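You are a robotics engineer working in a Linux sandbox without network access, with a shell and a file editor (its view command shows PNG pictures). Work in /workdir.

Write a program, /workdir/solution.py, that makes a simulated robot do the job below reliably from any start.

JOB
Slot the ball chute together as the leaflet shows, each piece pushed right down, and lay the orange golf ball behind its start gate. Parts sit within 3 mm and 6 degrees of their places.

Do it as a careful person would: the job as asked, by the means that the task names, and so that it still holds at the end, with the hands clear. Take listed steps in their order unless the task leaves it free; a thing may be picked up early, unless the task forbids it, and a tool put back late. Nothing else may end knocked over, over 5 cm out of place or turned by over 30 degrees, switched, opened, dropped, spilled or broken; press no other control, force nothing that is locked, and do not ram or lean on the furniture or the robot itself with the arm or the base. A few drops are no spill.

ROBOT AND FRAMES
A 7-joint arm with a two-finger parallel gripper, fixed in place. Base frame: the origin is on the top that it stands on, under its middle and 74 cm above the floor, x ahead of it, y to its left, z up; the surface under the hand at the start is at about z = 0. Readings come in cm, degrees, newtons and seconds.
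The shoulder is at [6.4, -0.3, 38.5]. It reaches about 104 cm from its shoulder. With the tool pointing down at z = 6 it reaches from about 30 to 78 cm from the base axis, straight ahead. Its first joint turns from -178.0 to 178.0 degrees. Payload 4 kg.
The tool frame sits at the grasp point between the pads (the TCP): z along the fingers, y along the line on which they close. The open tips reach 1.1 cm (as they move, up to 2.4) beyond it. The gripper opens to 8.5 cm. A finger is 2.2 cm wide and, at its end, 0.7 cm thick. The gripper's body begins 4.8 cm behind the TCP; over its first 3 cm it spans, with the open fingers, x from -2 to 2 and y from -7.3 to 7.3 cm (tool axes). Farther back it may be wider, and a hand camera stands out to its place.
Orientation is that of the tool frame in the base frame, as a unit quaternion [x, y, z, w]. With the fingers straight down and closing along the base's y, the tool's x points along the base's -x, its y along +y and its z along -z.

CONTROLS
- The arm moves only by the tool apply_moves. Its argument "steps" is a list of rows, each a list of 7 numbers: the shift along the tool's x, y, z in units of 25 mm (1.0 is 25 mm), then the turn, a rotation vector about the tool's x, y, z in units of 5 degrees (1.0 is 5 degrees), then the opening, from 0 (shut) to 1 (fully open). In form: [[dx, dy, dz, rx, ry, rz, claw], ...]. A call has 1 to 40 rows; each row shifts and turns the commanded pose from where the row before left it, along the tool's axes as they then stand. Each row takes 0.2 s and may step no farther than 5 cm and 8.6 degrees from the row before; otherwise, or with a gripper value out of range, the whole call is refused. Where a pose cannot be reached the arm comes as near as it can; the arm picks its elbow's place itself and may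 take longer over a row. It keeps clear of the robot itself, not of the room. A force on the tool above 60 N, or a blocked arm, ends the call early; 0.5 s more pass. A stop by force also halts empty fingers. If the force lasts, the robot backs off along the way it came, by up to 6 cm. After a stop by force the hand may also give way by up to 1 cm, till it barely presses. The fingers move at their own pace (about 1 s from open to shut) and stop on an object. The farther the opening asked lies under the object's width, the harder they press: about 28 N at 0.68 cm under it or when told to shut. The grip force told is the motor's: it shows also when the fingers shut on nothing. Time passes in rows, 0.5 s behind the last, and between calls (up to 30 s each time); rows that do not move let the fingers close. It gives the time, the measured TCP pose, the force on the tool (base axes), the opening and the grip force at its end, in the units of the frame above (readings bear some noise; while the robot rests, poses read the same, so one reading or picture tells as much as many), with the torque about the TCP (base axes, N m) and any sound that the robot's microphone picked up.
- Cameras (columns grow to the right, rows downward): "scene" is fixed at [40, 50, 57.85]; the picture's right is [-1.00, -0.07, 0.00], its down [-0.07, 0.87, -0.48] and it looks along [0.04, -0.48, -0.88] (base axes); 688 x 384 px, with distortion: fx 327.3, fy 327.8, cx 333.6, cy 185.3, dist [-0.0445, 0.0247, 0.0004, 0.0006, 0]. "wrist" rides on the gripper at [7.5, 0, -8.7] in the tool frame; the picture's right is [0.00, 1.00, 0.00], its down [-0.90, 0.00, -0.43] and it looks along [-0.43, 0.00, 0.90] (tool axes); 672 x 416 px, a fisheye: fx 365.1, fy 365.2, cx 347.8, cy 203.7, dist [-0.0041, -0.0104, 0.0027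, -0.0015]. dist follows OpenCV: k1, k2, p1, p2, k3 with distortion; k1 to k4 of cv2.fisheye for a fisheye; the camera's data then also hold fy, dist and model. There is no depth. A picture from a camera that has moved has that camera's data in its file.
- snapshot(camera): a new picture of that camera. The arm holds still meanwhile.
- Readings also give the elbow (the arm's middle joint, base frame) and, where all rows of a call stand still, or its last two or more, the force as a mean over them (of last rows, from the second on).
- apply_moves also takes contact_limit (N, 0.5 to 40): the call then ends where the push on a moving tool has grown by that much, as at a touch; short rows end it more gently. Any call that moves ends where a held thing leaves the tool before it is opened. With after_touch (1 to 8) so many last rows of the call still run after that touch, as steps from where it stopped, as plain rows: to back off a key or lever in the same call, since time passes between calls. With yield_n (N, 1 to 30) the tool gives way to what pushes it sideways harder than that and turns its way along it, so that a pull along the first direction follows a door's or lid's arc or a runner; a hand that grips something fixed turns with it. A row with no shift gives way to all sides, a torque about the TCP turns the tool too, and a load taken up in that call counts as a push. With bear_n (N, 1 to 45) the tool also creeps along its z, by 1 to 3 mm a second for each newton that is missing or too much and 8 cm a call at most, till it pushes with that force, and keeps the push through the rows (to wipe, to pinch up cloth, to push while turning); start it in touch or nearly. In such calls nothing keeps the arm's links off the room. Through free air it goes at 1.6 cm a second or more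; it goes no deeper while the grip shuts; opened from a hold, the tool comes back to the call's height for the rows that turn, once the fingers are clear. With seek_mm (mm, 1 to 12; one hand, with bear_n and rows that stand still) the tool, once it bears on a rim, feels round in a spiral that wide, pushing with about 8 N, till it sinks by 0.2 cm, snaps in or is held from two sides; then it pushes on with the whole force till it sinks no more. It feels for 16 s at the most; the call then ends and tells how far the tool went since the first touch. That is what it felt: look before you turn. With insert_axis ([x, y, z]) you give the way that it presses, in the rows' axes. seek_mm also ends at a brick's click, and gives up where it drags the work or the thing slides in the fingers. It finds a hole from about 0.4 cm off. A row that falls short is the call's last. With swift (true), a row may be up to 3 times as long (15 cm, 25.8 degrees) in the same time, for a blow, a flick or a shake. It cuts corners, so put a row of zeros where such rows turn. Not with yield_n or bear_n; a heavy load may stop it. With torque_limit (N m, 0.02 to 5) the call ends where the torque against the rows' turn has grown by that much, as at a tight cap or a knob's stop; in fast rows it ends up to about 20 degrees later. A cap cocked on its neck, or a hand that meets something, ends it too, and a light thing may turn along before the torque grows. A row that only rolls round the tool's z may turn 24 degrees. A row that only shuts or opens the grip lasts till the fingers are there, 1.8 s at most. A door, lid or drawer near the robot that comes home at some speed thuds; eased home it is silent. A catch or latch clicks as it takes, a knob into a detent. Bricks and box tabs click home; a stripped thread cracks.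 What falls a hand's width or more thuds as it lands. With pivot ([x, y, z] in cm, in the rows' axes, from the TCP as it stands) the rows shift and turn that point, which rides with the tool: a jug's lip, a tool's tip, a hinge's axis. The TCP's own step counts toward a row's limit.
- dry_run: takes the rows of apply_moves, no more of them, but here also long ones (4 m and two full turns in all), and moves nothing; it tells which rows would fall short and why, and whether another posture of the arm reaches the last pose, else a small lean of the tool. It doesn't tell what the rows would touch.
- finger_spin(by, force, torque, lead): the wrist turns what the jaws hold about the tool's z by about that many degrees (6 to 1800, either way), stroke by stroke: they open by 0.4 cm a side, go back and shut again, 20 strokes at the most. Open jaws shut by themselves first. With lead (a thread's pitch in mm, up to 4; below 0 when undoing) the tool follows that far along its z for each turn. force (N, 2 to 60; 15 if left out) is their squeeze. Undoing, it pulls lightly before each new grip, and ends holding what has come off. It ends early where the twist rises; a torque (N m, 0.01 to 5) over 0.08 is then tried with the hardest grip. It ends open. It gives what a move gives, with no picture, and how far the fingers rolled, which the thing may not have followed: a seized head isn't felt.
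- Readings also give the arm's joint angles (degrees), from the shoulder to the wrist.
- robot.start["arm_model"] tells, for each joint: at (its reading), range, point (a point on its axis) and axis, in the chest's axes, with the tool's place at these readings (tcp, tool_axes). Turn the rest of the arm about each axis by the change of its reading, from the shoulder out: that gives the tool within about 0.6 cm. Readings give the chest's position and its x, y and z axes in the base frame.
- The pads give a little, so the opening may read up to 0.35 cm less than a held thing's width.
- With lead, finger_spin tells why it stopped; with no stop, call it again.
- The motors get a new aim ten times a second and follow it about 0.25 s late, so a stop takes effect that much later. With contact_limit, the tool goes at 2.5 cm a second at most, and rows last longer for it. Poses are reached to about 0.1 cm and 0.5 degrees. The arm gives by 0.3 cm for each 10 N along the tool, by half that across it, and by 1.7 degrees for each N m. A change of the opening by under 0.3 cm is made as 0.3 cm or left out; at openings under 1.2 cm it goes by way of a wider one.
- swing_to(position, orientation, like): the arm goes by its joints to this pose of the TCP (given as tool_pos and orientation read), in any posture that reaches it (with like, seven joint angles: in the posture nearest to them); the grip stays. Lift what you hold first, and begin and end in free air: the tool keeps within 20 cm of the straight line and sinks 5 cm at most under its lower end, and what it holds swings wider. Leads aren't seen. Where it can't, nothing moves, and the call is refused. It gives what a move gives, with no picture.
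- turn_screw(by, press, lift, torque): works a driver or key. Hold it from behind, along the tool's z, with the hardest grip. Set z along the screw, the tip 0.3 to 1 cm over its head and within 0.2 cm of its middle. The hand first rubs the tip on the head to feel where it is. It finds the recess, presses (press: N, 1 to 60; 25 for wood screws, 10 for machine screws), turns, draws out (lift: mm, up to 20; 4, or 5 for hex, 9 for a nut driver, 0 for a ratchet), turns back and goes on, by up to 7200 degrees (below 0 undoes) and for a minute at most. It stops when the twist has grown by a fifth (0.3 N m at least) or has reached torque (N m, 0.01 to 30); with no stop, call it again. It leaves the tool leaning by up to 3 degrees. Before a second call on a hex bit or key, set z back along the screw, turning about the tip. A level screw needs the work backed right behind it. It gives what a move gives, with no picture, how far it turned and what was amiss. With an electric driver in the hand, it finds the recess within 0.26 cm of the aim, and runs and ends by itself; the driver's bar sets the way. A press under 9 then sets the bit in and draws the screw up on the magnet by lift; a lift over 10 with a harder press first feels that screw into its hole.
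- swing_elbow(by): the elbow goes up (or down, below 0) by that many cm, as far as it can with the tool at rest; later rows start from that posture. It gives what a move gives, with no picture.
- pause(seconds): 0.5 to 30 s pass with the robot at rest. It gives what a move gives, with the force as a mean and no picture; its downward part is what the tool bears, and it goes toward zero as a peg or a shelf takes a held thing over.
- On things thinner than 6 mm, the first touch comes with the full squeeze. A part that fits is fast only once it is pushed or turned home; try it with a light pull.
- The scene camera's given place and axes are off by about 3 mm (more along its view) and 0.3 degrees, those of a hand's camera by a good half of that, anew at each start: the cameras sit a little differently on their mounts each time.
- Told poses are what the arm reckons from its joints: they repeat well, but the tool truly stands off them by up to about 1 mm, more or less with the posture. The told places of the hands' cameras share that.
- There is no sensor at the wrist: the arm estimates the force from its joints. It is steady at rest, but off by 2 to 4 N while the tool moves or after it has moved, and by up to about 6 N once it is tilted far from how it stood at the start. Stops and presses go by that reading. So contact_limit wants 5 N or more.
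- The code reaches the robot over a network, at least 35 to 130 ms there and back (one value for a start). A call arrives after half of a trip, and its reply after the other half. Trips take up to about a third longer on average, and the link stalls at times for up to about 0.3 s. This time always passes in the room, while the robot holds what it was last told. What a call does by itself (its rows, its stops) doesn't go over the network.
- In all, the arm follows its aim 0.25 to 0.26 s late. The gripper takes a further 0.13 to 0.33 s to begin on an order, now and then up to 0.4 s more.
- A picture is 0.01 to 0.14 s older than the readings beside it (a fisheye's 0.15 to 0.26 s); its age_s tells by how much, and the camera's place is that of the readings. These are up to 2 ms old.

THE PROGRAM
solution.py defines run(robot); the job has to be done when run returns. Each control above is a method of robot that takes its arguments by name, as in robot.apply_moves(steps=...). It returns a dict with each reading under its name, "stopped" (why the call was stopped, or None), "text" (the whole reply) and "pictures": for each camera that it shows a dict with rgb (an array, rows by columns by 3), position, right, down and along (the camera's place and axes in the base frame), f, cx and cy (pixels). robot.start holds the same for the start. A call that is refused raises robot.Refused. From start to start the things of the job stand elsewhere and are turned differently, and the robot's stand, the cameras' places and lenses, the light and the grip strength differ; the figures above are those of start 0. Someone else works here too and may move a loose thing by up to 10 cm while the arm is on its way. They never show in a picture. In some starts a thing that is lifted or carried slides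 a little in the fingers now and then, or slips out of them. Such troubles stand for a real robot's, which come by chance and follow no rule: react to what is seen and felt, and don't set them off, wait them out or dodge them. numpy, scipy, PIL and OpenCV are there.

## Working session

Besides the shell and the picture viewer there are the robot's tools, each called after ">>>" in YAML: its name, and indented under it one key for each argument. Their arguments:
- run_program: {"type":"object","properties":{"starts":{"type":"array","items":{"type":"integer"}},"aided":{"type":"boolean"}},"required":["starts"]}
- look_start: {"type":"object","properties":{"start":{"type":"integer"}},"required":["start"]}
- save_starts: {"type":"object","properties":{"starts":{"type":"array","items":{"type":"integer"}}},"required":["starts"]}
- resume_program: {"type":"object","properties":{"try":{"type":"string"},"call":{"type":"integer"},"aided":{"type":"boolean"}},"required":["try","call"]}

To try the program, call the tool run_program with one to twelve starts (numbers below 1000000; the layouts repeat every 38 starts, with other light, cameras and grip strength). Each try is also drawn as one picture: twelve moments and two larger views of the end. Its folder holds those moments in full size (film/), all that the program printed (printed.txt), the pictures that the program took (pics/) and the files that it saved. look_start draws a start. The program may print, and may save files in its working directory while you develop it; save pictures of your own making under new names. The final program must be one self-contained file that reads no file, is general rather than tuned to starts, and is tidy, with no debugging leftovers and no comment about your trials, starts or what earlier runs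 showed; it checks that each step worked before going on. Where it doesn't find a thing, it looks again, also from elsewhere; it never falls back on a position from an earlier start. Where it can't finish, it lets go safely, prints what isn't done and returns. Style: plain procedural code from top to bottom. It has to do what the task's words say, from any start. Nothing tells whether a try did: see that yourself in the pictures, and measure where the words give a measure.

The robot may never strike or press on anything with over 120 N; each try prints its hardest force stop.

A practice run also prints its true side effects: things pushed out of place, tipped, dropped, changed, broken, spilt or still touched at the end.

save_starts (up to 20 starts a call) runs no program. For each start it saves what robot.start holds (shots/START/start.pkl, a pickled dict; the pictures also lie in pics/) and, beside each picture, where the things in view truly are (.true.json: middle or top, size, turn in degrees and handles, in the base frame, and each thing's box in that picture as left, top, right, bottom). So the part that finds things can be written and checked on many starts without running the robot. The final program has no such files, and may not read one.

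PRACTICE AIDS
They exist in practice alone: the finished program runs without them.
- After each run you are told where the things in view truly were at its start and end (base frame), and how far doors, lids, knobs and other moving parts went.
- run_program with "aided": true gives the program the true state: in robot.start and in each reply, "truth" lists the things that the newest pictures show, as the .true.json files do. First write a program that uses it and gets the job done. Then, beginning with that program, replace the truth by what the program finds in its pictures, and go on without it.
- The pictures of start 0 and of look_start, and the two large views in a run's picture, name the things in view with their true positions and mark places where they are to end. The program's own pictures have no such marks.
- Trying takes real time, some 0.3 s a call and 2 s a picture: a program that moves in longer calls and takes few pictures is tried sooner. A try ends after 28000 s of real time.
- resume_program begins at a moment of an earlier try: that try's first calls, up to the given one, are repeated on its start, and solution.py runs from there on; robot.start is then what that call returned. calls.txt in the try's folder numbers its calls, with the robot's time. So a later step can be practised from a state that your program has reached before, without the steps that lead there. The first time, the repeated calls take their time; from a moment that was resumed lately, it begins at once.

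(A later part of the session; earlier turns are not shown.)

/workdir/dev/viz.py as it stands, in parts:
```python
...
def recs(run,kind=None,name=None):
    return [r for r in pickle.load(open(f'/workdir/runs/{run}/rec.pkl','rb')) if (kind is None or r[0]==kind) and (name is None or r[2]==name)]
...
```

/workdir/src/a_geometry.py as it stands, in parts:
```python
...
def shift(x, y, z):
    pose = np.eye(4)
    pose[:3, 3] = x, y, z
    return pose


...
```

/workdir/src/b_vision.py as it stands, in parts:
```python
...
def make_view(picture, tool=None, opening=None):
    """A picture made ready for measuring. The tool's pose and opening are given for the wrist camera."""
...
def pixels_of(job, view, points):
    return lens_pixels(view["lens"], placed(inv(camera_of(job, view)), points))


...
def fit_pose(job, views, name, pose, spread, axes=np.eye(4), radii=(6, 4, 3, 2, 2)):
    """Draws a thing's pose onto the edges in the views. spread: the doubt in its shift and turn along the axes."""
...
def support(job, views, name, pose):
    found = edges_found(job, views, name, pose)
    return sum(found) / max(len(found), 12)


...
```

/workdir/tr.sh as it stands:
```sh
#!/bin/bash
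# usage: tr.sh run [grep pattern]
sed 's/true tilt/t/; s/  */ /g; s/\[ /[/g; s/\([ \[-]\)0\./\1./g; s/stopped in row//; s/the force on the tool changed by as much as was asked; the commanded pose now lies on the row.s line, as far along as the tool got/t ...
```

```bash
cd /workdir && cat src/f_job.py; cat dev/trace.py
```

```text
# ---------------------------------------------------------------- looking

SURE = 0.55


def wrist_view(job):
    job["reading"] = job["robot"].pause(seconds=0.5)
    picture = job["robot"].snapshot(camera="wrist")["pictures"]["wrist"]
    return make_view(picture, tool_pose(job), job["reading"]["opening"])


def views_from(job, tools):
    """Pictures, with the fingers out of the way, from those of the poses that the arm gets to."""
    views = []
    for tool in tools:
        try:
            travel(job, within_reach(tool))
        except RuntimeError:
            continue
        if job["opening"] < FULL_OPENING and not job["held"]:
            set_fingers(job, FULL_OPENING)
        views.append(wrist_view(job))
    if not views:
        raise RuntimeError("the arm can't get there to look")
    return views


def look_at(job, point, facing, height, spacing):
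    """Two pictures from either side over a point and a slanting one; the camera faces along the given line."""
    tools = [shift(point[0], point[1], height) @ turn(Z, heading(facing) + flip) @ DOWN for flip in (0, 180)]
    tool = min(tools, key=lambda pose: abs(wrist_of(pose)[2]))
    slanting = min(tool @ shift(9, 0, 1) @ turn(Y, -20), tool @ shift(-12, 0, 1) @ turn(Y, 30), key=strain)
    tools = sorted([tool @ shift(-1, y, 0) for y in (spacing, -spacing)], key=lambda pose: norm(pose - job["aim"]))
    tools = [within_reach(pose) for pose in (tools[0], slanting, tools[1])]
    for k in range(3):
        while hand_room(job, [tools[k]], FULL_OPENING) < 0.9:
            tools[k] = raised(tools[k], 2)
    return views_from(job, tools)


def find_board(job):
    """Finds the work board in the first pictures, or else by looking round the table."""
    start = job["robot"].start
    views = [make_view(start["pictures"]["scene"]), make_view(start["pictures"]["wrist"], job["aim"], start["opening"])]
    rise(job)
    for azimuth in (45, 0, 90, -45, -90, None):
        pose = find_level(job, views, "board", SHOULDER * (1, 1, 0), 90)
        if max(support(job, [view], "board", fit_pose(job, [view], "board", pose, LEVEL)) for view in views) > SURE:
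            job["poses"]["board"] = pose
            return
        if azimuth is not None:
            views = views_from(job, [turn(Z, azimuth) @ shift(52, 0, 38) @ DOWN])
            views.append(make_view(job["robot"].snapshot(camera="scene")["pictures"]["scene"]))
    raise RuntimeError("the work board is nowhere to be seen")


def rise(job):
    """Lifts the hand over the leaflet's height, slanting away from the robot's stand if that is in the way."""
    for slant in (0, 0.7, 1.5):
        height = 32 - job["aim"][2, 3]
        if height < 0.5 or move(job, [within_reach(shift(slant * height, 0, height) @ job["aim"])], 2):
            return


def survey(job):
    """Finds the board and the base, and measures the wrist camera's mounting error on them."""
    find_board(job)
    board = job["poses"]["board"]
    first = views_from(job, [board @ shift(0, 0, 32) @ turn(Z, -90) @ DOWN])
    board = job["poses"]["board"] = find_level(job, first, "board", board[:3, 3] * (1, 1, 0), 5)
    base = job["poses"]["base"] = find_level(job, first, "base", placed(board, (BOARD_TOP + BASE_THICKNESS) * Z), 25)
    job["poses"].update({name: board @ pose for name, pose in RACKED.items()})
    ways = ((-90, 25, 0, 20), (-90, -15, -20, 19), (0, 0, -25, 19), (45, 0, 20, 17))
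    views = first + views_from(job, [base @ turn(Z, yaw) @ turn(X, roll) @ turn(Y, -pitch) @ DOWN @ shift(0, 0, -distance)
                                     for yaw, roll, pitch, distance in ways])
    calibrate_mount(job, views)
    if support(job, views, "base", job["poses"]["base"]) < SURE:
        find_base_again(job)
    job["poses"]["ball"] = find_ball(job, views, board[:3, 3])


def follow(job, carrier, pose):
    """Notes a new pose of the board or the base; the pieces that are slotted into the base go along."""
    change = pose @ inv(job["poses"][carrier])
    for name in [carrier] + (job["done"] if carrier == "base" else []):
        job["poses"][name] = change @ job["poses"][name]


def find_base_again(job):
    base = job["poses"]["base"]
    views = look_at(job, base[:3, 3], job["poses"]["board"][:3, 1], 30, 8)
    scene = {"mount": job["mount"], "poses": {"board": job["poses"]["board"]}}
    follow(job, "base", find_level(scene, views, "base", base[:3, 3], 20))
    if support(job, views, "base", job["poses"]["base"]) < SURE:
        follow(job, "base", base)
        raise RuntimeError("the chute's base is not to be seen")


def check_carrier(job, views, carrier):
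    """Measures the board or the base anew if enough of it shows. False if there is no sign of it where it was."""
    pose = fit_pose(job, views, carrier, job["poses"][carrier], SLIDING)
    found = edges_found(job, views, carrier, pose)
    if sum(found) > max(40, SURE * len(found)):
        follow(job, carrier, pose)
        return True
    return any(support(job, views, name, fit_pose(job, views, name, job["poses"][name], SLIDING, radii=(3, 2))) > SURE
               for name in [carrier] + job["done"])


def inspect(job, name, pose):
    """Looks closely at where a thing is thought to be; notes its pose if it is there."""
    board, middle = job["poses"]["board"], middle_of(name, pose)
    lengthwise = name in ("bed", "first side", "second side") and abs(pose[:3, 0] @ board[:3, 1]) > 0.7
    job["poses"][name] = pose
    views = look_at(job, middle, board[:3, 0 if lengthwise else 1], 16, 11)
    if norm(middle[:2] - job["poses"]["base"][:2, 3]) < 10:
        check_carrier(job, views, "base")
    del job["poses"][name]
    if name == "ball":
        pose = find_ball(job, views, middle) @ turn(Z, heading(board[:3, 0]))
    else:
        pose = fit_pose(job, views, name, pose, FREE)
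        if support(job, views, name, pose) < 0.75:
            guesses = shaken(np.tile(pose, (8000, 1, 1)), SHAPES[name]["middle"], (0.7, 0.7, 0.7, 6, 6, 6), np.eye(4))
            pose = best_fit(job, views, name, [pose, *search_poses(job, views, name, guesses, (0.3, 0.3, 0.3, 3, 3, 3))], FREE)
    if support(job, views, name, pose) > SURE:
        job["poses"][name] = pose
    return name in job["poses"]


def locate(job, name):
    """Finds a thing: where it was last, else round there, else anywhere on and beside the board."""
    board = job["poses"]["board"]
    centres = [placed(board, (x, y, 0)) for x, y in ((0, 0), (-20, 0), (20, 0), (0, -18), (-38, 0), (38, 0))]
    if name in job["poses"]:
        last = job["poses"][name]
        if inspect(job, name, last):
            return
        centres.insert(0, middle_of(name, last))
    for centre in centres:
        views = look_at(job, centre, board[:3, 1], 26, 11)
        pose = find_ball(job, views, centre) if name == "ball" else find_piece(job, views, name, centre)
        if support(job, views, name, pose) > SURE and inspect(job, name, pose):
            return
    raise LookupError(f"the {name} is nowhere to be seen")


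def is_seated(job, name):
    """Whether the thing, as last seen, is right down in its place."""
    pose = inv(job["poses"]["base"]) @ job["poses"][name]
    if name == "ball":
        return bool((abs(pose[:3, 3] - BALL_SEAT[:3, 3]) < (0.6, 0.6, 0.4)).all())
    seat = SEATS[name]
    miss = middle_of(name, pose) - middle_of(name, seat)
    angle = min(norm(turn_between(seat @ twin, pose)) for twin in twins_of(name))
    return norm(miss) < 0.35 and abs(miss[2]) < 0.2 and angle < 5.5


# ---------------------------------------------------------------- handling

# The heights over its seat at which a piece is lined up anew, each just before it meets a slot.
LINE_UPS = {"tall brace": (1.45,), "short brace": (1.45,), "first side": (7.7, 4.0), "second side": (7.7, 4.0),
            "gate": (3.3, 1.8), "ball": (2.5,)}


def check_grip(job):
    """Takes a picture and measures from it how the held thing sits in the fingers."""
    view, held = wrist_view(job), job["held"]
    pose = job["poses"].pop(held["name"])
    place, sureness = (match_flutes if held["grip"]["pinch"] else match_outline)(job, view, held)
    if sureness > 0.35:
        held["place"], pose = place, view["tool"] @ place
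    job["poses"][held["name"]] = pose
    return view


def pick_up(job, name, grip):
    tool = job["poses"][name] @ grip["tool"]
    job["failed"].append(tool)
    job["opening"] = grip["open"]
    travel(job, tool @ shift(0, 0, -APPROACH))
    if not move(job, [tool], 0.5, contact_limit=10):
        raise RuntimeError("the fingers met something on the way to it")
    settle(job, tool, 2 * Z)
    set_fingers(job, 0 if grip["pinch"] else grip["width"] - (0.7 if name == "ball" else 0.4))
    opening = job["reading"]["opening"]
    if not job["opening"] + 0.12 < opening < grip["width"] + 0.5:
        raise RuntimeError("the fingers did not close on it")
    job["failed"].pop()
    view = wrist_view(job)
    place = inv(view["tool"]) @ job["poses"][name]
    if name != "ball":
        closing = place[:3, :3] @ grip["tool"][:3, 1]
        place = turned_about(place, 1.4 * Z, np.cross(closing, Y), np.degrees(1))
    place = shift(0, -placed(place @ grip["tool"], 1.4 * Z)[1], 0) @ place
    job["held"] = {"name": name, "grip": grip, "place": place, "first place": place, "first view": view,
                   "least opening": job["opening"] + 0.1}
    if not move(job, [within_reach(raised(job["aim"], 3))], 0.5, contact_limit=20):
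        raise RuntimeError("it is stuck")
    check_grip(job)


def line_ups(job, name, place):
    """The poses at which the held thing is lined up on its way down to a place."""
    carrier, pose, kind = place
    goal = job["poses"][carrier] @ pose
    if kind == "seat" and name == "bed":
        level = turn(Z, heading(goal[:3, 0]))
        return [shift(*placed(job["poses"]["tall brace"], height * Y)) @ level for height in (11.3, 9.4)]
    return [raised(goal, height) for height in (LINE_UPS[name] if kind == "seat" else (2.0,))]


def lower_into(job, place, offset):
    """Lowers the held thing into a place, aside by the offset; True if it got right down."""
    held, (carrier, pose, kind) = job["held"], place
    name, correction = held["name"], np.eye(4)
    for stage in line_ups(job, name, place):
        tool = shift(*offset) @ stage @ inv(held["place"])
        if not move(job, [raised(correction @ tool, job["aim"][2, 3] - tool[2, 3]), correction @ tool], 0.5, contact_limit=12):
            return False
        settle(job, tool, held["place"][:3, 3])
        correction = job["aim"] @ inv(tool)
    goal = job["poses"][carrier] @ pose
    if kind == "seat" and name == "bed":
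        check_grip(job)
        if norm(job["poses"][name][:3, 3] - stage[:3, 3]) > 0.4:
            return False
    slotted = name not in ("bed", "ball") and kind != "flat"
    way = np.append(goal[:3, 3] - stage[:3, 3] + 0.3 * slotted * Z, turn_between(stage, goal))
    tools = [correction @ shift(*offset) @ nudged(stage, share * way) @ inv(held["place"]) for share in (0.25, 0.5, 0.75, 1)]
    if move(job, tools, 0.25, contact_limit=14) and slotted:
        for depth in (0.7, 1.0, 1.3):
            move(job, [raised(tools[-1], -depth)], 0.25)
            if job["reading"]["contact_force"][2] > 10:
                break
    check_grip(job)
    return (middle_of(name, job["poses"][name]) - middle_of(name, goal))[2] < (0.3 if slotted else 0.6)


def release(job):
    grip, job["held"] = job["held"]["grip"], None
    move(job, [raised(job["aim"], max(0, tool_pose(job)[2, 3] - job["aim"][2, 3]))])
    set_fingers(job, min(grip["open"], grip["width"] + 1.1))
    move(job, [job["aim"] @ shift(0, 0, -APPROACH)], 1.0)


def put_down(job, place):
    """Carries the held thing to a place and lets go once it is down; feels to both sides where it sticks."""
    held, carrier = job["held"], place[0]
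    name = held["name"]
    for aside in (0, 0, 0.06, -0.06, 0.12, -0.12):
        hover = line_ups(job, name, place)[0]
        across = unit(hover[:3, 0 if name in ("bed", "ball") or place[2] == "flat" else 2] * (1, 1, 0))
        tool = hover @ inv(held["place"])
        travel(job, within_reach(shift(*2 * tool[:3, 1] + 3 * Z) @ tool))
        if not check_carrier(job, [check_grip(job)], carrier) and carrier == "base":
            find_base_again(job)
        elif lower_into(job, place, aside * across):
            release(job)
            return
    job["failed"].append(job["poses"][carrier] @ place[1] @ held["grip"]["tool"])
    raise RuntimeError("it would not go down into its place")


def let_go(job):
    """Frees the hand after a setback: what it holds goes back to its rack, or is set down where it is."""
    if job["held"]:
        name, grip = job["held"]["name"], job["held"]["grip"]
        places = stopovers_of(job, name)
        costs = [grip_cost(job, name, job["poses"][carrier] @ pose, grip) for carrier, pose, _ in places]
        if min(costs, default=np.inf) < np.inf:
            with contextlib.suppress(RuntimeError):
                put_down(job, places[np.argmin(costs)])
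    if job["held"]:
        with contextlib.suppress(RuntimeError):
            name = job["held"]["name"]
            height = placed(job["poses"][name], points_of(name))[:, 2].min() - BOARD_TOP
            move(job, [raised(job["aim"], -height)], 0.3, contact_limit=6)
            release(job)
    if job["opening"] < FULL_OPENING:
        set_fingers(job, min(job["reading"]["opening"] + 1.2, FULL_OPENING))
        move(job, [job["aim"] @ shift(0, 0, -APPROACH)], 1.0)


def bring_home(job, name):
    """Moves a thing, by way of new grips if it has fallen, until it is seen to sit in its place."""
    for _ in range(12):
        try:
            locate(job, name)
            if is_seated(job, name):
                return
            grip, place = plan_move(job, name)
            pick_up(job, name, grip)
            put_down(job, place)
        except (RuntimeError, job["robot"].Refused) as setback:
            print(f"{name}: {setback}")
            let_go(job)
    raise LookupError(f"no way was found to seat the {name}")


def run(robot):
    job = {"robot": robot, "reading": robot.start, "opening": FULL_OPENING, "mount": np.eye(4),
           "poses": {}, "done": [], "failed": [], "held": None}
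    job["aim"] = tool_pose(job)
    steps = [*SEATS, "ball"]
    try:
        survey(job)
        for name in steps:
            bring_home(job, name)
            job["done"].append(name)
    except (LookupError, RuntimeError, robot.Refused) as reason:
        print(f"Stopped: {reason}. Not in place: {', '.join(name for name in steps if name not in job['done'])}.")
    else:
        print("The chute is slotted together and the ball lies behind its gate.")
    move(job, [within_reach(raised(job["aim"], max(0, 24 - job["aim"][2, 3])))])


# ================= development tracing (not part of the final program)
import pickle, time, copy, traceback
np.set_printoptions(suppress=True,floatmode='fixed',precision=2,linewidth=220)
_LOG=open('trace.txt','w'); _D={'depth':0,'rec':[],'job':None,'calls':0,'truth':None}
def _six(T,ref=np.eye(4)):
    E=inv(ref)@T; return np.r_[E[:3,3],turn_between(np.eye(4),E)]
def _log(*a):
    j=_D['job']; print('%3d %5.0f'%(_D['calls'],j['reading']['time'] if j else 0),' '*_D['depth'],*a,file=_LOG,flush=True)
_TN={'bed':'chute bed','first side':'chute side','second side':'chute side','gate':'start gate','ball':'orange golf ball','base':'chute base','board':'chute work board'}
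def _true(name,pose):
    if not _D['truth']: return ''
    m=middle_of(name,pose)-(0.9*Z if name=='base' else 0)
    c=[t for t in _D['truth'] if t['name']==_TN.get(name,name)]
    if not c: return ''
    t=min(c,key=lambda t:norm(t['centre']-m))
    return 'ERR %s true tilt %s yaw %s'%((m-t['centre'])@_D['job']['poses']['board'][:3,:3],t['tilt'],t['yaw'])
class _Proxy:
    def __init__(s,r): s.r=r; s.start=r.start; s.Refused=r.Refused
    def __getattr__(s,k):
        def f(**kw):
            r=getattr(s.r,k)(**kw); _D['calls']+=1
            if r.get('truth'): _D['truth']=r['truth']
            if r.get('stopped'): _log('STOP',r['stopped'],r.get('contact_force'),r.get('joint angles'))
            if 'would fall short' in r: _log('DRY',r['would fall short'][:200])
            if 'heard' in r: _log('HEARD',r['heard'])
            if 'contact_force' in r and norm(r['contact_force'])>22: _log('FORCE',r['contact_force'])
            return r
        return f
def _slim(v): return (v['lens'],v['tool'],v.get('opening'))
def _state(job): return {'mount':job['mount'].copy(),'poses':copy.deepcopy(job['poses']),'failed':list(job.get('failed',[])),'done':list(job.get('done',[]))}
def _wrap(name,before=None,after=None):
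    f=globals()[name]
    def g(*a,**k):
        if isinstance(a[0],dict) and 'robot' in a[0]: _D['job']=a[0]
        c=before(*a,**k) if before else None
        _D['depth']+=1
        try: r=f(*a,**k)
        finally: _D['depth']-=1
        if after: after(r,c,*a,**k)
        return r
    globals()[name]=g
_wrap('make_view',None,lambda r,c,p,t=None,o=None:r.update(opening=o))
_wrap('survey',None,lambda r,c,j:_log('survey mount',_six(j['mount']),'base',_six(j['poses']['base'],j['poses']['board']),j['poses']['base'][2,3].round(2),_true('base',j['poses']['base'])))
def _sup(r,c,j,v,n,p): _D['sup']=round(r,2); _D['pose']=p
_wrap('support',None,_sup)
_wrap('views_from',None,lambda r,c,j,t:_D.update(views=r))
def _insp(r,c,j,n,p):
    q=_D['pose']; _D['rec'].append(('inspect',_D['calls'],n,c,[_slim(v) for v in _D['views']],p,q,_D['truth']))
    s=j['poses']['base']@(BALL_SEAT if n=='ball' else SEATS[n]); m=(middle_of(n,q)-middle_of(n,s))@j['poses']['base'][:3,:3]
    _log('inspect',n,r,_D['sup'],'moved',_six(q,p),'SEAT %s %s'%(m,min((turn_between(s@t,q)@j['poses']['base'][:3,:3] for t in twins_of(n)),key=norm)) if norm(m)<4 else '',_true(n,q))
_wrap('inspect',lambda j,*a:_state(j),_insp)
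def _fp(r,c,j,v,n,ce):
    _D['rec'].append(('find',_D['calls'],n,_state(j),[_slim(x) for x in v],ce,r,_D['truth']))
    _log('find_piece',n,round(support(j,v,n,r),2),_six(r,j['poses']['board']),_true(n,r),'%.0fs'%(time.time()-c))
_wrap('find_piece',lambda *a:time.time(),_fp)
def _m(r,c,j,v,h):
    d=_six(r[0]@inv(h['place']),shift(0,0,1.4)); d[:3]=placed(r[0]@inv(h['place']),1.4*Z)-1.4*Z
    _D['rec'].append(('match',_D['calls'],h['name'],_state(j),[_slim(v),_slim(h['first view'])],{k:x for k,x in h.items() if k!='first view'},r,_D['truth']))
    _log('SLID' if norm(d[:3])>.2 or norm(d[3:])>2 else 'grip',h['name'],round(float(r[1]),2),d,v['opening'],_true(h['name'],v['tool']@r[0]))
_wrap('match_flutes',None,_m); _wrap('match_outline',None,_m)
_wrap('check_carrier',lambda j,v,c:j['poses'][c],lambda r,c,j,v,n:_log('carrier',n,r,_D['sup'],_six(j['poses'][n],c),_true(n,j['poses'][n])) if len(v)==1 or not r else None)
def _pl0(j,n):
    _D['rec'].append(('plan',_D['calls'],n,_state(j))); return time.time()
_wrap('plan_move',_pl0,lambda r,c,j,n:_log('PLAN',n,'pinch' if r[0]['pinch'] else 'span',_six(r[0]['tool']),r[1][2],_six(r[1][1]),'wrist',np.array(wrist_of(j['poses'][n]@r[0]['tool'])),np.array(wrist_of(j['poses'][r[1][0]]@r[1][1]@r[0]['tool'])),'%.0fs'%(time.time()-c)))
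_wrap('set_fingers',None,lambda r,c,j,o:_log('fingers',round(o,2),j['reading']['opening'],j['reading']['gripper_force'],j['reading']['contact_force'],j['reading']['joint angles']) if j['reading']['gripper_force']>1 else None)
_wrap('lower_into',None,lambda r,c,j,p,o:_log('lower' if r else 'BLOCKED',j['held']['name'],o,'miss',(middle_of(j['held']['name'],j['poses'][j['held']['name']])-middle_of(j['held']['name'],j['poses'][p[0]]@p[1]))@j['poses'][p[0]][:3,:3],j['reading']['contact_force']))
_wrap('let_go',lambda j:_log('LETGO',traceback.format_exc().strip().splitlines()[-1]))
_run=run
def run(robot):
    t=time.time()
    try: _run(_Proxy(robot))
    finally:
        _log('real time',round(time.time()-t)); pickle.dump(_D['rec'],open('rec.pkl','wb'))
```

```bash
cd /workdir && ls runs | tail -5; ls runs/015_start20; cat runs/015_start20/printed.txt; ./tr.sh 015_start20 . 200 | tail -40
```

```text
014_start25
015_start11
015_start12
015_start20
015_start25
calls.txt
film
film.png
pics
printed.txt
rec.pkl
solution.py
trace.txt
Stopped: the ball is nowhere to be seen. Not in place: ball.
262 311 inspect first side True .94 moved [-.11 .03 .12 -.56 -.07 .32] SEAT [-.08 -.06 -.05] [-.34 -.14 -.03] ERR [-.06 -.13 -.09] t 0 yaw 90.0
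274 323 inspect second side True .77 moved [-.25 .13 .16 -.58 .23 .01] ERR [-.03 -.08 -.12] t 0 yaw .0
274 323 PLAN second side pinch [-3.12 8.90 -.00 89.00 -15.69 -15.69] seat [.00 -2.85 .00 90.00 .00 .00] wrist [35.60 31.25 -17.18] [56.08 63.15 14.25] 0s
284 338 fingers 0 .64 34.7 [-.4, -.1, 1.1] [41.4, 42.5, 2.3, 124.5, -26.2, 31.7, -14.5]
289 342 grip second side .97 [.05 .00 .01 -.00 -.04 .00] .64 ERR [-.02 -.09 -.14] t 0 yaw .0
293 348 grip second side .91 [-.11 -.07 .02 -.00 -.07 -.00] .64 ERR [.06 .07 -.09] t 0 yaw 90.0
293 348 carrier base True .77 [.00 .00 .00 .00 .00 -.00] ERR [-.11 -.12 -.04] t 0 yaw 90.0
312 371 grip second side .91 [.03 .03 .00 -.00 -.03 -.00] .64 ERR [.07 .08 -.12] t 1 yaw 90.0
312 371 lower second side [.00 .00 -.00] miss [.11 -.05 -.08] [-4.0, -3.2, 15.5]
328 390 inspect second side True .85 moved [-.14 -.02 -.01 -.30 .04 .13] SEAT [-.04 .03 -.09] [.01 -.04 .05] ERR [-.08 .02 -.14] t 0 yaw 90.0
340 401 inspect gate True .83 moved [-.17 .07 .27 -.70 -.07 -.20] ERR [-.13 -.11 -.17] t 0 yaw 180.0
340 401 PLAN gate pinch [.00 5.00 -.00 90.00 .00 .00] seat [-.78 .00 4.20 69.28 -69.28 -69.28] wrist [57.32 42.95 -59.45] [47.52 34.39 -71.60] 0s
350 413 fingers 0 .64 34.7 [-1.8, 1.8, .7] [64.1, 59.4, 9.4, 79.0, -12.0, 43.0, -50.5]
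355 418 grip gate .86 [-.05 .01 .04 -.00 -.45 .00] .64 ERR [.01 -.03 -.27] t 1 yaw 180.0
359 422 grip gate .85 [.16 -.00 -.08 .00 1.37 .00] .64 ERR [.05 -.20 -.17] t 1 yaw -180.0
359 422 carrier base True .83 [-.10 .02 -.00 .00 .00 .07] ERR [-.11 -.04 -.04] t 0 yaw 90.0
370 433 STOP  8: touch [-1.3, .1, .4] [78.1, 43.6, 10.3, 101.1, -12.8, 36.7, -60.2]
372 436 grip gate .84 [.16 .01 -.12 .00 1.27 .00] .64 ERR [-.00 -.34 -.08] t 0 yaw -180.0
372 436 BLOCKED gate [.00 -.00 -.00] miss [-.02 -.09 1.26] [-1.8, .1, 1.1]
376 439 grip gate .83 [-.13 -.01 .06 .00 -.94 -.00] .64 ERR [.02 -.22 -.17] t 2 yaw -180.0
376 439 carrier base True .83 [.02 .01 .00 .00 -.00 -.10] ERR [-.09 -.04 -.04] t 0 yaw 90.0
391 456 grip gate .88 [.04 .02 -.01 .00 .31 -.00] .64 ERR [.02 -.26 -.12] t 1 yaw -180.0
391 456 lower gate [.00 -.00 -.00] miss [.09 -.12 -.08] [.1, -.9, 10.2]
407 472 inspect gate True .86 moved [-.27 -.01 .22 .16 .32 -.50] SEAT [-.15 .16 -.09] [.04 -.16 .36] ERR [-.10 -.02 -.13] t 0 yaw -180.0
409 472 FORCE [28.4, 8.7, -8.4]
410 480 FORCE [28.3, 8.7, -8.3]
413 481 STOP  5: the arm was blocked (hand on something outside); the commanded pose is now the measured one [.0, -2.3, -1.2] [103.5, 55.1, -25.1, 38.5, 27.1, 87.8, 57.3]
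417 486 inspect ball False .0 moved [.02 -.00 .00 .00 -.00 90.22] ERR [18.15 54.54 -22.25] t 0 yaw 90.0
423 489 STOP  8: the arm was blocked (hand on something outside); the commanded pose is now the measured one [2.2, -.1, -1.3] [107.7, 68.2, -16.1, 15.9, 30.3, 77.1, 48.4]
425 492 FORCE [25.6, 11.4, 9.7]
426 494 FORCE [23.5, 10.5, 10.2]
463 532 inspect ball False .43 moved [-.73 -.61 .55 .00 .00 90.22] ERR [.78 .56 -1.74] t 0 yaw 90.0
477 542 FORCE [27.7, 5.4, -5.6]
478 549 FORCE [27.5, 5.5, -5.7]
481 550 STOP  5: the arm was blocked (hand on something outside); the commanded pose is now the measured one [-.3, -.8, 1.8] [105.9, 60.5, -27.5, 26.5, 33.1, 97.6, 55.5]
483 552 FORCE [28.6, 12.3, 12.9]
484 555 FORCE [28.7, 12.0, 13.1]
485 556 inspect ball False .03 moved [.09 -.14 -.01 -.00 .00 90.22] ERR [-2.02 54.19 -25.85] t 0 yaw 90.0
521 597 inspect ball False .41 moved [-.50 -5.75 2.19 .00 .00 90.22] ERR [-1.20 .34 -1.62] t 0 yaw 90.0
534 610 real time 770
```

```bash
cd /workdir && cat dev/viz.py dev/ed.py dev/mont.py; ls runs/015_start20/pics | head -20; ls runs/015_start20/pics | wc -l; ls runs/015_start20/pics | tail -50 | tr '\n' ' '
```

```text
import numpy as np, cv2, sys, glob, pickle, time
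sys.path.insert(0,'/workdir/dev')
import geo
from geo import stack, save
np.set_printoptions(suppress=True,floatmode='fixed',precision=2,linewidth=200)
exec(''.join(open(f).read() for f in sorted(glob.glob('/workdir/src/*.py'))))
def overlay(job,view,poses=None,sc=2,mask=True):
    im=cv2.resize(np.clip(view['image']*1.2,0,255).astype(np.uint8),None,fx=sc,fy=sc,interpolation=cv2.INTER_CUBIC)
    for name,pose in (poses or job['poses']).items():
        if name not in SHAPES: continue
        e=placed(pose,visible_edges(job,view,name,pose))
        n,m,c=measure_edges(job,view,e,4)
        for (a,b),mm,cc in zip((pixels_of(job,view,e)+.5)*sc-.5,m,c):
            cv2.line(im,tuple((a*16).astype(int)),tuple(((a*.3+b*.7)*16).astype(int)),(0,255,0) if abs(mm)<1.2 and cc>5 else (255,0,255),1,cv2.LINE_AA,4)
    if mask:
        cs,_=cv2.findContours(view['free'],cv2.RETR_LIST,cv2.CHAIN_APPROX_SIMPLE); cv2.drawContours(im,[(c*sc).astype(np.int32) for c in cs],-1,(0,200,255),1)
    return im
def six(T,ref=np.eye(4)):
    E=inv(ref)@T; return np.r_[E[:3,3],turn_between(np.eye(4),E)]
import json
def true_board(n):
    tr=[t for c in('scene','wrist') for t in json.load(open(f'/workdir/shots/{n%38}/pics/000_{c}.true.json'))['things'] if t['name']=='chute bed'][0]
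    return shift(*tr['centre'][:2],0)@turn(Z,tr['yaw']+90)@shift(-21.5,0,0)
def recs(run,kind=None,name=None):
    return [r for r in pickle.load(open(f'/workdir/runs/{run}/rec.pkl','rb')) if (kind is None or r[0]==kind) and (name is None or r[2]==name)]
def crop(job,view,name,pose,size=600,draw=True):
    px=pixels_of(job,view,placed(pose,points_of(name))); lo=np.maximum(px.min(0)-12,0).astype(int); hi=np.minimum(px.max(0)+12,view['free'].shape[::-1]).astype(int)
    sc=size/max(hi-lo)
    im=overlay(job,view,{name:pose} if draw else {'none':0},sc,False)
    return im[int(lo[1]*sc):int(hi[1]*sc),int(lo[0]*sc):int(hi[0]*sc)]
import re
def sub(f,a,b):
    p='/workdir/src/'+f+'.py'; s=open(p).read(); assert s.count(a)>=1,(f,a); open(p,'w').write(s.replace(a,b))
def func(f,name,text):
    """replace top-level function 'name' by text"""
    p='/workdir/src/'+f+'.py'; s=open(p).read(); i=s.index('def '+name+'(')
    m=re.search(r'\n\n\n',s[i:]); j=i+m.start() if m else len(s)-1
    s=s[:i]+text.strip('\n')+s[j:] if text.strip() else s[:i]+s[j+3:]
    open(p,'w').write(s)
import sys
from PIL import Image
out,cols,sc=sys.argv[1],int(sys.argv[2]),float(sys.argv[3]); fs=sys.argv[4:]
ims=[Image.open(f).convert('RGB') for f in fs]
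w,h=int(ims[0].width*sc),int(ims[0].height*sc)
M=Image.new('RGB',(w*cols,h*((len(ims)+cols-1)//cols)))
for i,im in enumerate(ims): M.paste(im.resize((w,h),Image.LANCZOS),(w*(i%cols),h*(i//cols)))
M.save(out)
000_scene.json
000_scene.png
000_wrist.json
000_wrist.png
005_wrist.json
005_wrist.png
010_wrist.json
010_wrist.png
014_wrist.json
014_wrist.png
019_wrist.json
019_wrist.png
024_wrist.json
024_wrist.png
029_wrist.json
029_wrist.png
033_wrist.json
033_wrist.png
038_wrist.json
038_wrist.png
204
480_wrist.json 480_wrist.png 484_wrist.json 484_wrist.png 488_wrist.json 488_wrist.png 492_wrist.json 492_wrist.png 496_wrist.json 496_wrist.png 500_wrist.json 500_wrist.png 504_wrist.json 504_wrist.png 509_wrist.json 509_wrist.png 513_wrist.json 513_wrist.png 517_wrist.json 517_wrist.png 521_wrist.json 521_wrist.png 525_wrist.json 525_wrist.png 531_wrist.json 531_wrist.png 536_wrist.json 536_wrist.png 540_wrist.json 540_wrist.png 544_wrist.json 544_wrist.png 548_wrist.json 548_wrist.png 552_wrist.json 552_wrist.png 556_wrist.json 556_wrist.png 560_wrist.json 560_wrist.png 565_wrist.json 565_wrist.png 569_wrist.json 569_wrist.png 573_wrist.json 573_wrist.png 577_wrist.json 577_wrist.png 581_wrist.json 581_wrist.png 
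```

View /workdir/runs/015_start20/film.png

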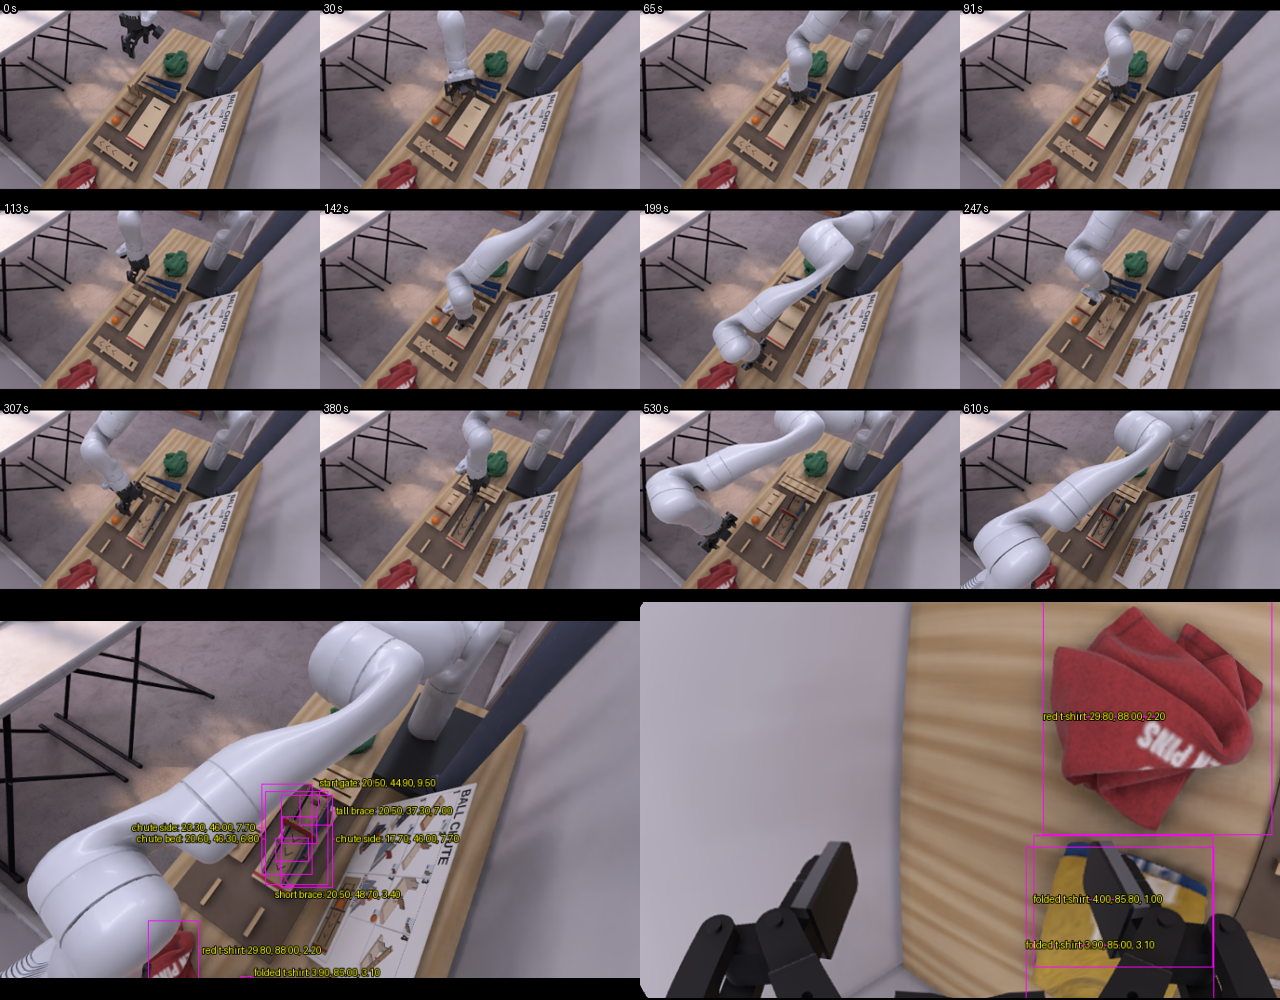

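```bash
cd /workdir && cat > /tmp/b1.py <<'E'
from dev.viz import *
R=recs('015_start20','inspect','ball')
ims=[]
for r in (R[1],R[3]):
    job=r[3]; views=[make_view(*v) for v in r[4]]
    tr=[t for t in r[7] if 'ball' in t['name']]
    print(r[1],tr[0]['centre'],r[5][:3,3],r[6][:3,3])
    c=np.array(tr[0]['centre']); job['poses'].pop('ball',None)
    for v in views:
        px=pixels_of(job,v,c).astype(int); 
        hsv=cv2.cvtColor(v['image'],cv2.COLOR_RGB2HSV)
        print(px,np.percentile(hsv[px[1]-12:px[1]+12,px[0]-12:px[0]+12].reshape(-1,3),[2,50,98],axis=0).T.ravel(),support(job,[v],'ball',fit_pose(job,[v],'ball',shift(*c),(1,1,1,.01,.01,.01))))
        hue,saturation,value=cv2.split(hsv)
        orange=((hue > 12) & (hue < 37) & (saturation > 0.62) & (value > 50))
        im=v['lens']['rgb'].copy(); im2=im.copy(); im2[orange]=(0,255,0)
        ims.append(np.hstack([im,im2]))
cv2.imwrite('/tmp/b1.png',cv2.resize(np.vstack(ims[:3]),None,fx=.9,fy=.9)[...,::-1])
E
PYTHONPATH=. python /tmp/b1.py
```

```text
Traceback (most recent call last):
  File "/tmp/b1.py", line 1, in <module>
    from dev.viz import *
  File "/workdir/dev/viz.py", line 1, in <module>
    import numpy as np, cv2, sys, glob, pickle, time
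ModuleNotFoundError: No module named 'cv2'
```

View /tmp/b1.png

```text
The path /tmp/b1.png does not exist. Please provide a valid path.
```

```bash
cd /workdir && echo $PYTHONPATH; cp /tmp/b1.py t5.py; python t5.py
```

```text
463 [35.0, 54.9, 4.0] [35.16 56.29  1.71] [34.43 55.68  2.26]
[221 170] [ 16.55  22.67  25.12   0.46   0.67   0.76 195.75 202.51 220.78] 0.9583333333333334
[380 114] [ 14.83  24.64  25.96   0.40   0.73   0.77 178.11 196.83 222.95] 1.0
[541 180] [ 16.54  23.27  24.79   0.48   0.73   0.78 155.61 182.35 214.78] 1.0
521 [35.0, 54.9, 4.0] [35.17 59.45  0.19] [34.67 53.70  2.38]
[259 172] [ 17.01  22.65  24.73   0.48   0.68   0.76 189.88 197.89 212.74] 0.9166666666666666
[419 117] [ 13.92  24.73  25.92   0.40   0.74   0.78 173.22 194.56 223.43] 1.0
[590 196] [ 16.98  23.28  24.67   0.48   0.74   0.80 149.88 180.75 213.20] 0.9791666666666666
```

View /tmp/b1.png

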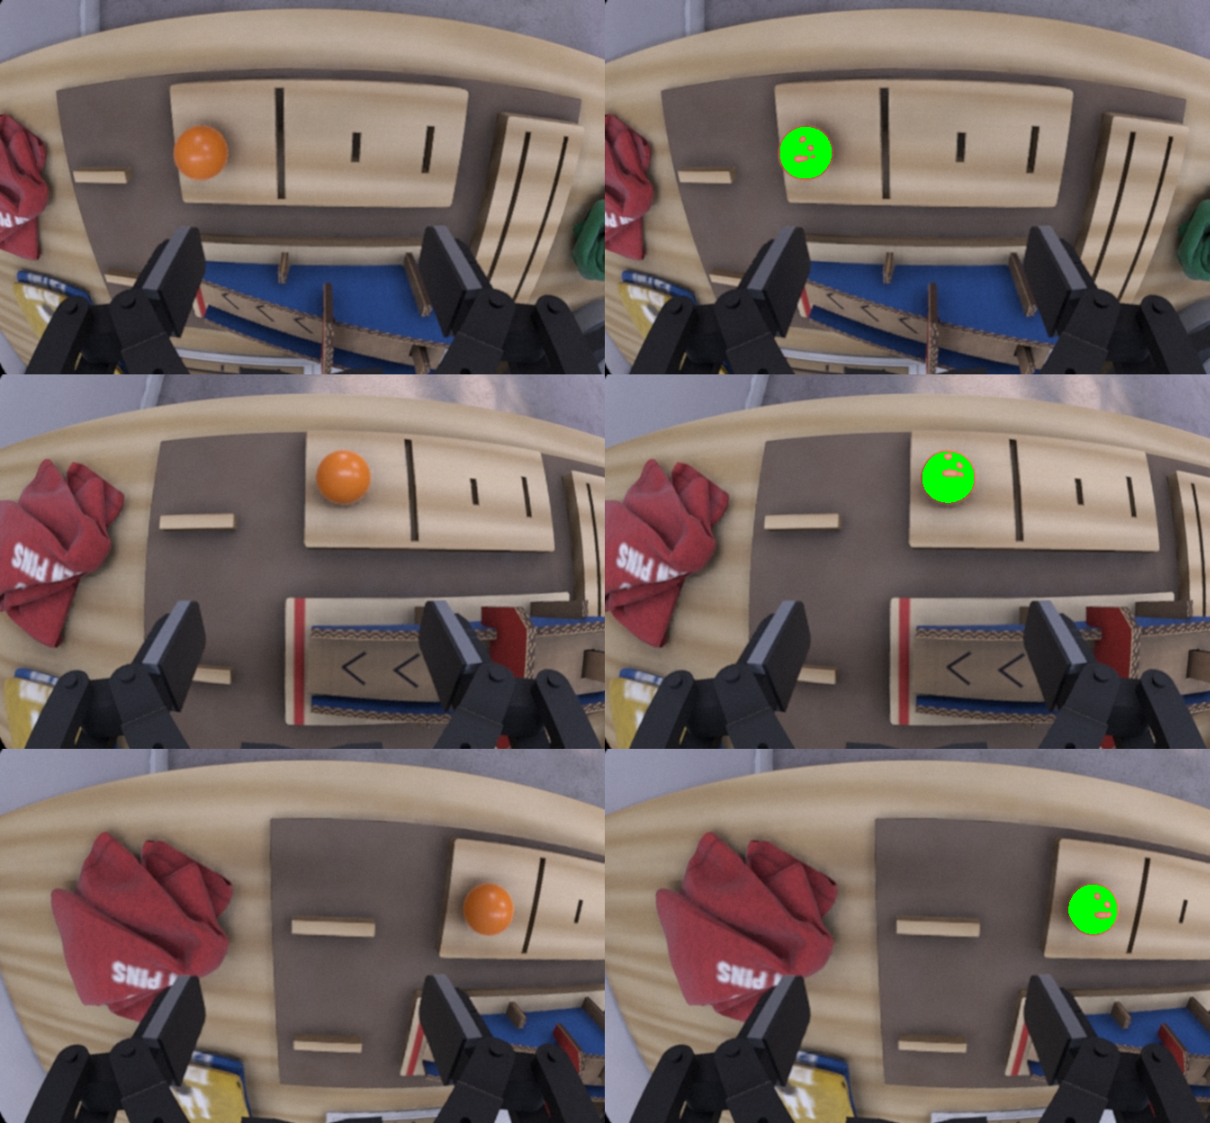

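```bash
cd /workdir && for s in 25 11 12 20; do echo == $s; ./tr.sh 015_start$s 'SLID|BLOCKED|STOP|False|FORCE|HEARD|DRY|LETGO|survey|SEAT|real' 150 | head -24; done; grep -n "^41[0-3]" runs/015_start20/calls.txt | cut -c1-200
```

```text
== 25
 21 30 survey mount [-.01 .22 .10 -.00 .18 -.14] base [.02 5.47 2.40 .01 -.00 -.08] 2.3 ERR [.02 -.09 -.10] t 0 yaw 45.0
 74 91 inspect tall brace True .78 moved [-.03 -.01 .11 .03 -.42 -.13] SEAT [-.05 -.01 -.08] [-.29 -.33 -.28] ERR [-.09 -.10 -.13] t 0 yaw 135.0
130 152 inspect short brace True .87 moved [.11 .09 .06 .03 -.14 .64] SEAT [-.04 -.03 -.13] [-.22 -.08 -.17] ERR [-.06 -.06 -.27] t 0 yaw 135.0
189 225 inspect bed True .82 moved [.10 .12 -.25 .38 -.39 -.32] SEAT [-.00 .06 -.01] [.59 -.25 -.55] ERR [-.10 -.12 -.09] t 20 yaw 45.0
252 300 inspect first side True .82 moved [-.12 .12 .03 -.34 -.01 .21] SEAT [-.11 -.01 -.02] [-.13 -.21 .10] ERR [-.13 -.08 -.12] t 0 yaw 45.0
318 378 inspect second side True .91 moved [-.14 .05 .03 -.41 -.03 .06] SEAT [-.06 .01 .01] [-.19 -.18 .06] ERR [-.12 -.06 -.10] t 0 yaw 45.0
374 441 inspect gate True .83 moved [-.27 .05 .18 .18 .34 -.61] SEAT [-.07 .10 -.10] [-.05 -.20 .26] ERR [-.04 -.10 -.20] t 0 yaw 135.0
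427 507 inspect ball True .95 moved [-.26 -.16 -.83 -.10 -.07 -135.07] SEAT [.11 -.12 -.12] [-.00 -.00 .05] ERR [-.11 -.10 -.12] t 14 yaw 178.0
428 508 real time 661
== 11
 20 30 survey mount [.12 -.01 -.04 -.03 .00 -.06] base [.02 5.49 2.40 .00 -.00 .04] 2.4 ERR [.09 .09 .00] t 0 yaw 90.0
 75 93 inspect tall brace True .84 moved [.04 -.05 .10 -.11 .04 .19] SEAT [-.04 -.02 -.12] [-.14 -.12 -.39] ERR [.02 .15 -.07] t 0 yaw 180.0
135 155 inspect short brace True .92 moved [.02 -.00 -.02 .09 -.09 .16] SEAT [.00 -.03 -.12] [.13 .03 -.12] ERR [.09 .13 -.16] t 0 yaw 180.0
190 223 inspect bed True .91 moved [.07 .02 -.21 .10 .01 .21] SEAT [.04 .11 -.01] [.32 -.16 -.37] ERR [.10 .05 .01] t 20 yaw 90.0
250 294 inspect first side True .87 moved [-.03 .01 -.08 -.05 -.11 .11] SEAT [-.03 -.02 .02] [-.06 -.01 -.23] ERR [-.00 .00 .01] t 0 yaw 90.0
277 324 SLID second side .95 [.09 .03 .22 .00 -2.13 -.00] .63 ERR [.05 .05 -.05] t 2 yaw .0
311 366 inspect second side True .96 moved [-.06 -.02 -.10 .14 .08 .43] SEAT [-.06 .03 -.02] [-.03 -.16 -.24] ERR [.09 .03 -.02] t 0 yaw 90.0
356 412 SLID gate .92 [.17 -.06 -.14 -.00 1.33 .00] .63 ERR [-.05 -.11 -.03] t 0 yaw 180.0
372 428 inspect gate True .95 moved [-.28 -.05 -.02 .05 -.01 -1.22] SEAT [.06 -.04 -.08] [.09 .07 -.17] ERR [.07 .11 -.09] t 0 yaw 180.0
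426 489 inspect ball True .98 moved [.64 -.67 -.43 -7.79 -18.97 -44.36] SEAT [.19 -.05 -.13] [-.00 .00 .01] ERR [.06 .11 -.02] t 39 yaw 142.0
427 491 real time 622
== 12
 21 32 survey mount [-.01 -.01 -.24 .16 -.05 -.03] base [.01 5.47 2.40 .00 -.01 .01] 2.35 ERR [.12 .05 -.05] t 0 yaw 90.0
 70 88 inspect tall brace True .8 moved [-.04 -.02 .00 .51 .08 -.32] SEAT [-.04 .01 -.08] [-.16 -.39 .38] ERR [.04 .01 -.08] t 0 yaw -179.0
124 145 inspect short brace True .83 moved [.07 .08 -.03 .29 -.39 .55] SEAT [.00 -.02 -.12] [-.14 -.06 -.27] ERR [.12 .06 -.21] t 0 yaw 180.0
190 224 inspect bed True .83 moved [.26 .01 -.30 .40 -.61 -.14] SEAT [.17 .03 .00] [.56 -.62 -.20] ERR [.06 .07 -.03] t 20 yaw 90.0
212 251 SLID first side .94 [.24 -.02 .30 -.00 -1.99 .00] .64 ERR [.04 -.07 -.09] t 2 yaw .0
216 257 SLID first side .85 [.23 -.00 .44 -.00 -3.14 -.00] .64 ERR [.06 .04 -.12] t 4 yaw 90.0
241 290 inspect first side True .86 moved [-.12 .04 -.10 .24 -.32 .02] SEAT [-.01 -.04 -.02] [.16 -.12 -.27] ERR [.07 -.01 -.08] t 0 yaw 90.0
302 364 inspect second side True .9 moved [-.12 .08 -.10 .05 .08 -.02] SEAT [-.09 .04 -.03] [-.04 -.03 .10] ERR [.09 .05 -.09] t 0 yaw 90.0
365 431 inspect gate True .91 moved [-.43 -.05 .08 .18 .33 -1.04] SEAT [-.04 .14 -.07] [-.12 -.29 .56] ERR [.11 .01 -.12] t 0 yaw -180.0
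422 495 inspect ball True .93 moved [.63 -.56 -.87 -7.95 -19.17 -44.55] SEAT [.16 .04 -.12] [-.00 .00 .13] ERR [-.01 .09 -.07] t 41 yaw 142.0
423 496 real time 621
== 20
 20 30 survey mount [.14 .08 -.06 -.20 .01 -.06] base [.02 5.48 2.40 .01 -.01 -.00] 2.37 ERR [-.04 -.08 -.03] t 0 yaw 90.0
 53 69 STOP  8: touch [-.6, .1, .4] [82.6, 40.9, 20.1, 115.9, -28.7, 28.1, -41.1]
 55 72 BLOCKED tall brace [.00 -.00 -.00] miss [.03 -.01 1.04] [-.6, .1, .1]
 84 103 inspect tall brace True .84 moved [.09 -.04 .23 .19 -.34 .55] SEAT [-.06 .02 -.08] [-.35 -.41 -.48] ERR [-.10 -.02 -.06] t 0 yaw -180.0
143 166 inspect short brace True .77 moved [.04 .00 .17 -.60 -.24 .62] SEAT [-.05 -.05 -.15] [-.18 .49 -.05] ERR [-.06 -.06 -.23] t 0 yaw -180.0
203 239 inspect bed True .86 moved [-.05 .05 -.18 1.05 -.08 -.12] SEAT [-.03 .16 -.03] [.92 -.26 -.47] ERR [-.07 -.09 -.04] t 20 yaw 90.0
262 311 inspect first side True .94 moved [-.11 .03 .12 -.56 -.07 .32] SEAT [-.08 -.06 -.05] [-.34 -.14 -.03] ERR [-.06 -.13 -.09] t 0 yaw 90.0
328 390 inspect second side True .85 moved [-.14 -.02 -.01 -.30 .04 .13] SEAT [-.04 .03 -.09] [.01 -.04 .05] ERR [-.08 .02 -.14] t 0 yaw 90.0
370 433 STOP  8: touch [-1.3, .1, .4] [78.1, 43.6, 10.3, 101.1, -12.8, 36.7, -60.2]
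372 436 BLOCKED gate [.00 -.00 -.00] miss [-.02 -.09 1.26] [-1.8, .1, 1.1]
407 472 inspect gate True .86 moved [-.27 -.01 .22 .16 .32 -.50] SEAT [-.15 .16 -.09] [.04 -.16 .36] ERR [-.10 -.02 -.13] t 0 yaw -180.0
409 472 FORCE [28.4, 8.7, -8.4]
410 480 FORCE [28.3, 8.7, -8.3]
413 481 STOP  5: the arm was blocked (hand on something outside); the commanded pose is now the measured one [.0, -2.3, -1.2] [103.5, 55.1, -25.1, 38.
417 486 inspect ball False .0 moved [.02 -.00 .00 .00 -.00 90.22] ERR [18.15 54.54 -22.25] t 0 yaw 90.0
423 489 STOP  8: the arm was blocked (hand on something outside); the commanded pose is now the measured one [2.2, -.1, -1.3] [107.7, 68.2, -16.1, 15.
425 492 FORCE [25.6, 11.4, 9.7]
426 494 FORCE [23.5, 10.5, 10.2]
463 532 inspect ball False .43 moved [-.73 -.61 .55 .00 .00 90.22] ERR [.78 .56 -1.74] t 0 yaw 90.0
477 542 FORCE [27.7, 5.4, -5.6]
478 549 FORCE [27.5, 5.5, -5.7]
481 550 STOP  5: the arm was blocked (hand on something outside); the commanded pose is now the measured one [-.3, -.8, 1.8] [105.9, 60.5, -27.5, 26.5
483 552 FORCE [28.6, 12.3, 12.9]
484 555 FORCE [28.7, 12.0, 13.1]
410:410 480.8 s pause
411:411 480.9 s snapshot
412:412 481.1 s dry_run
413:413 482.6 s apply_moves
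```

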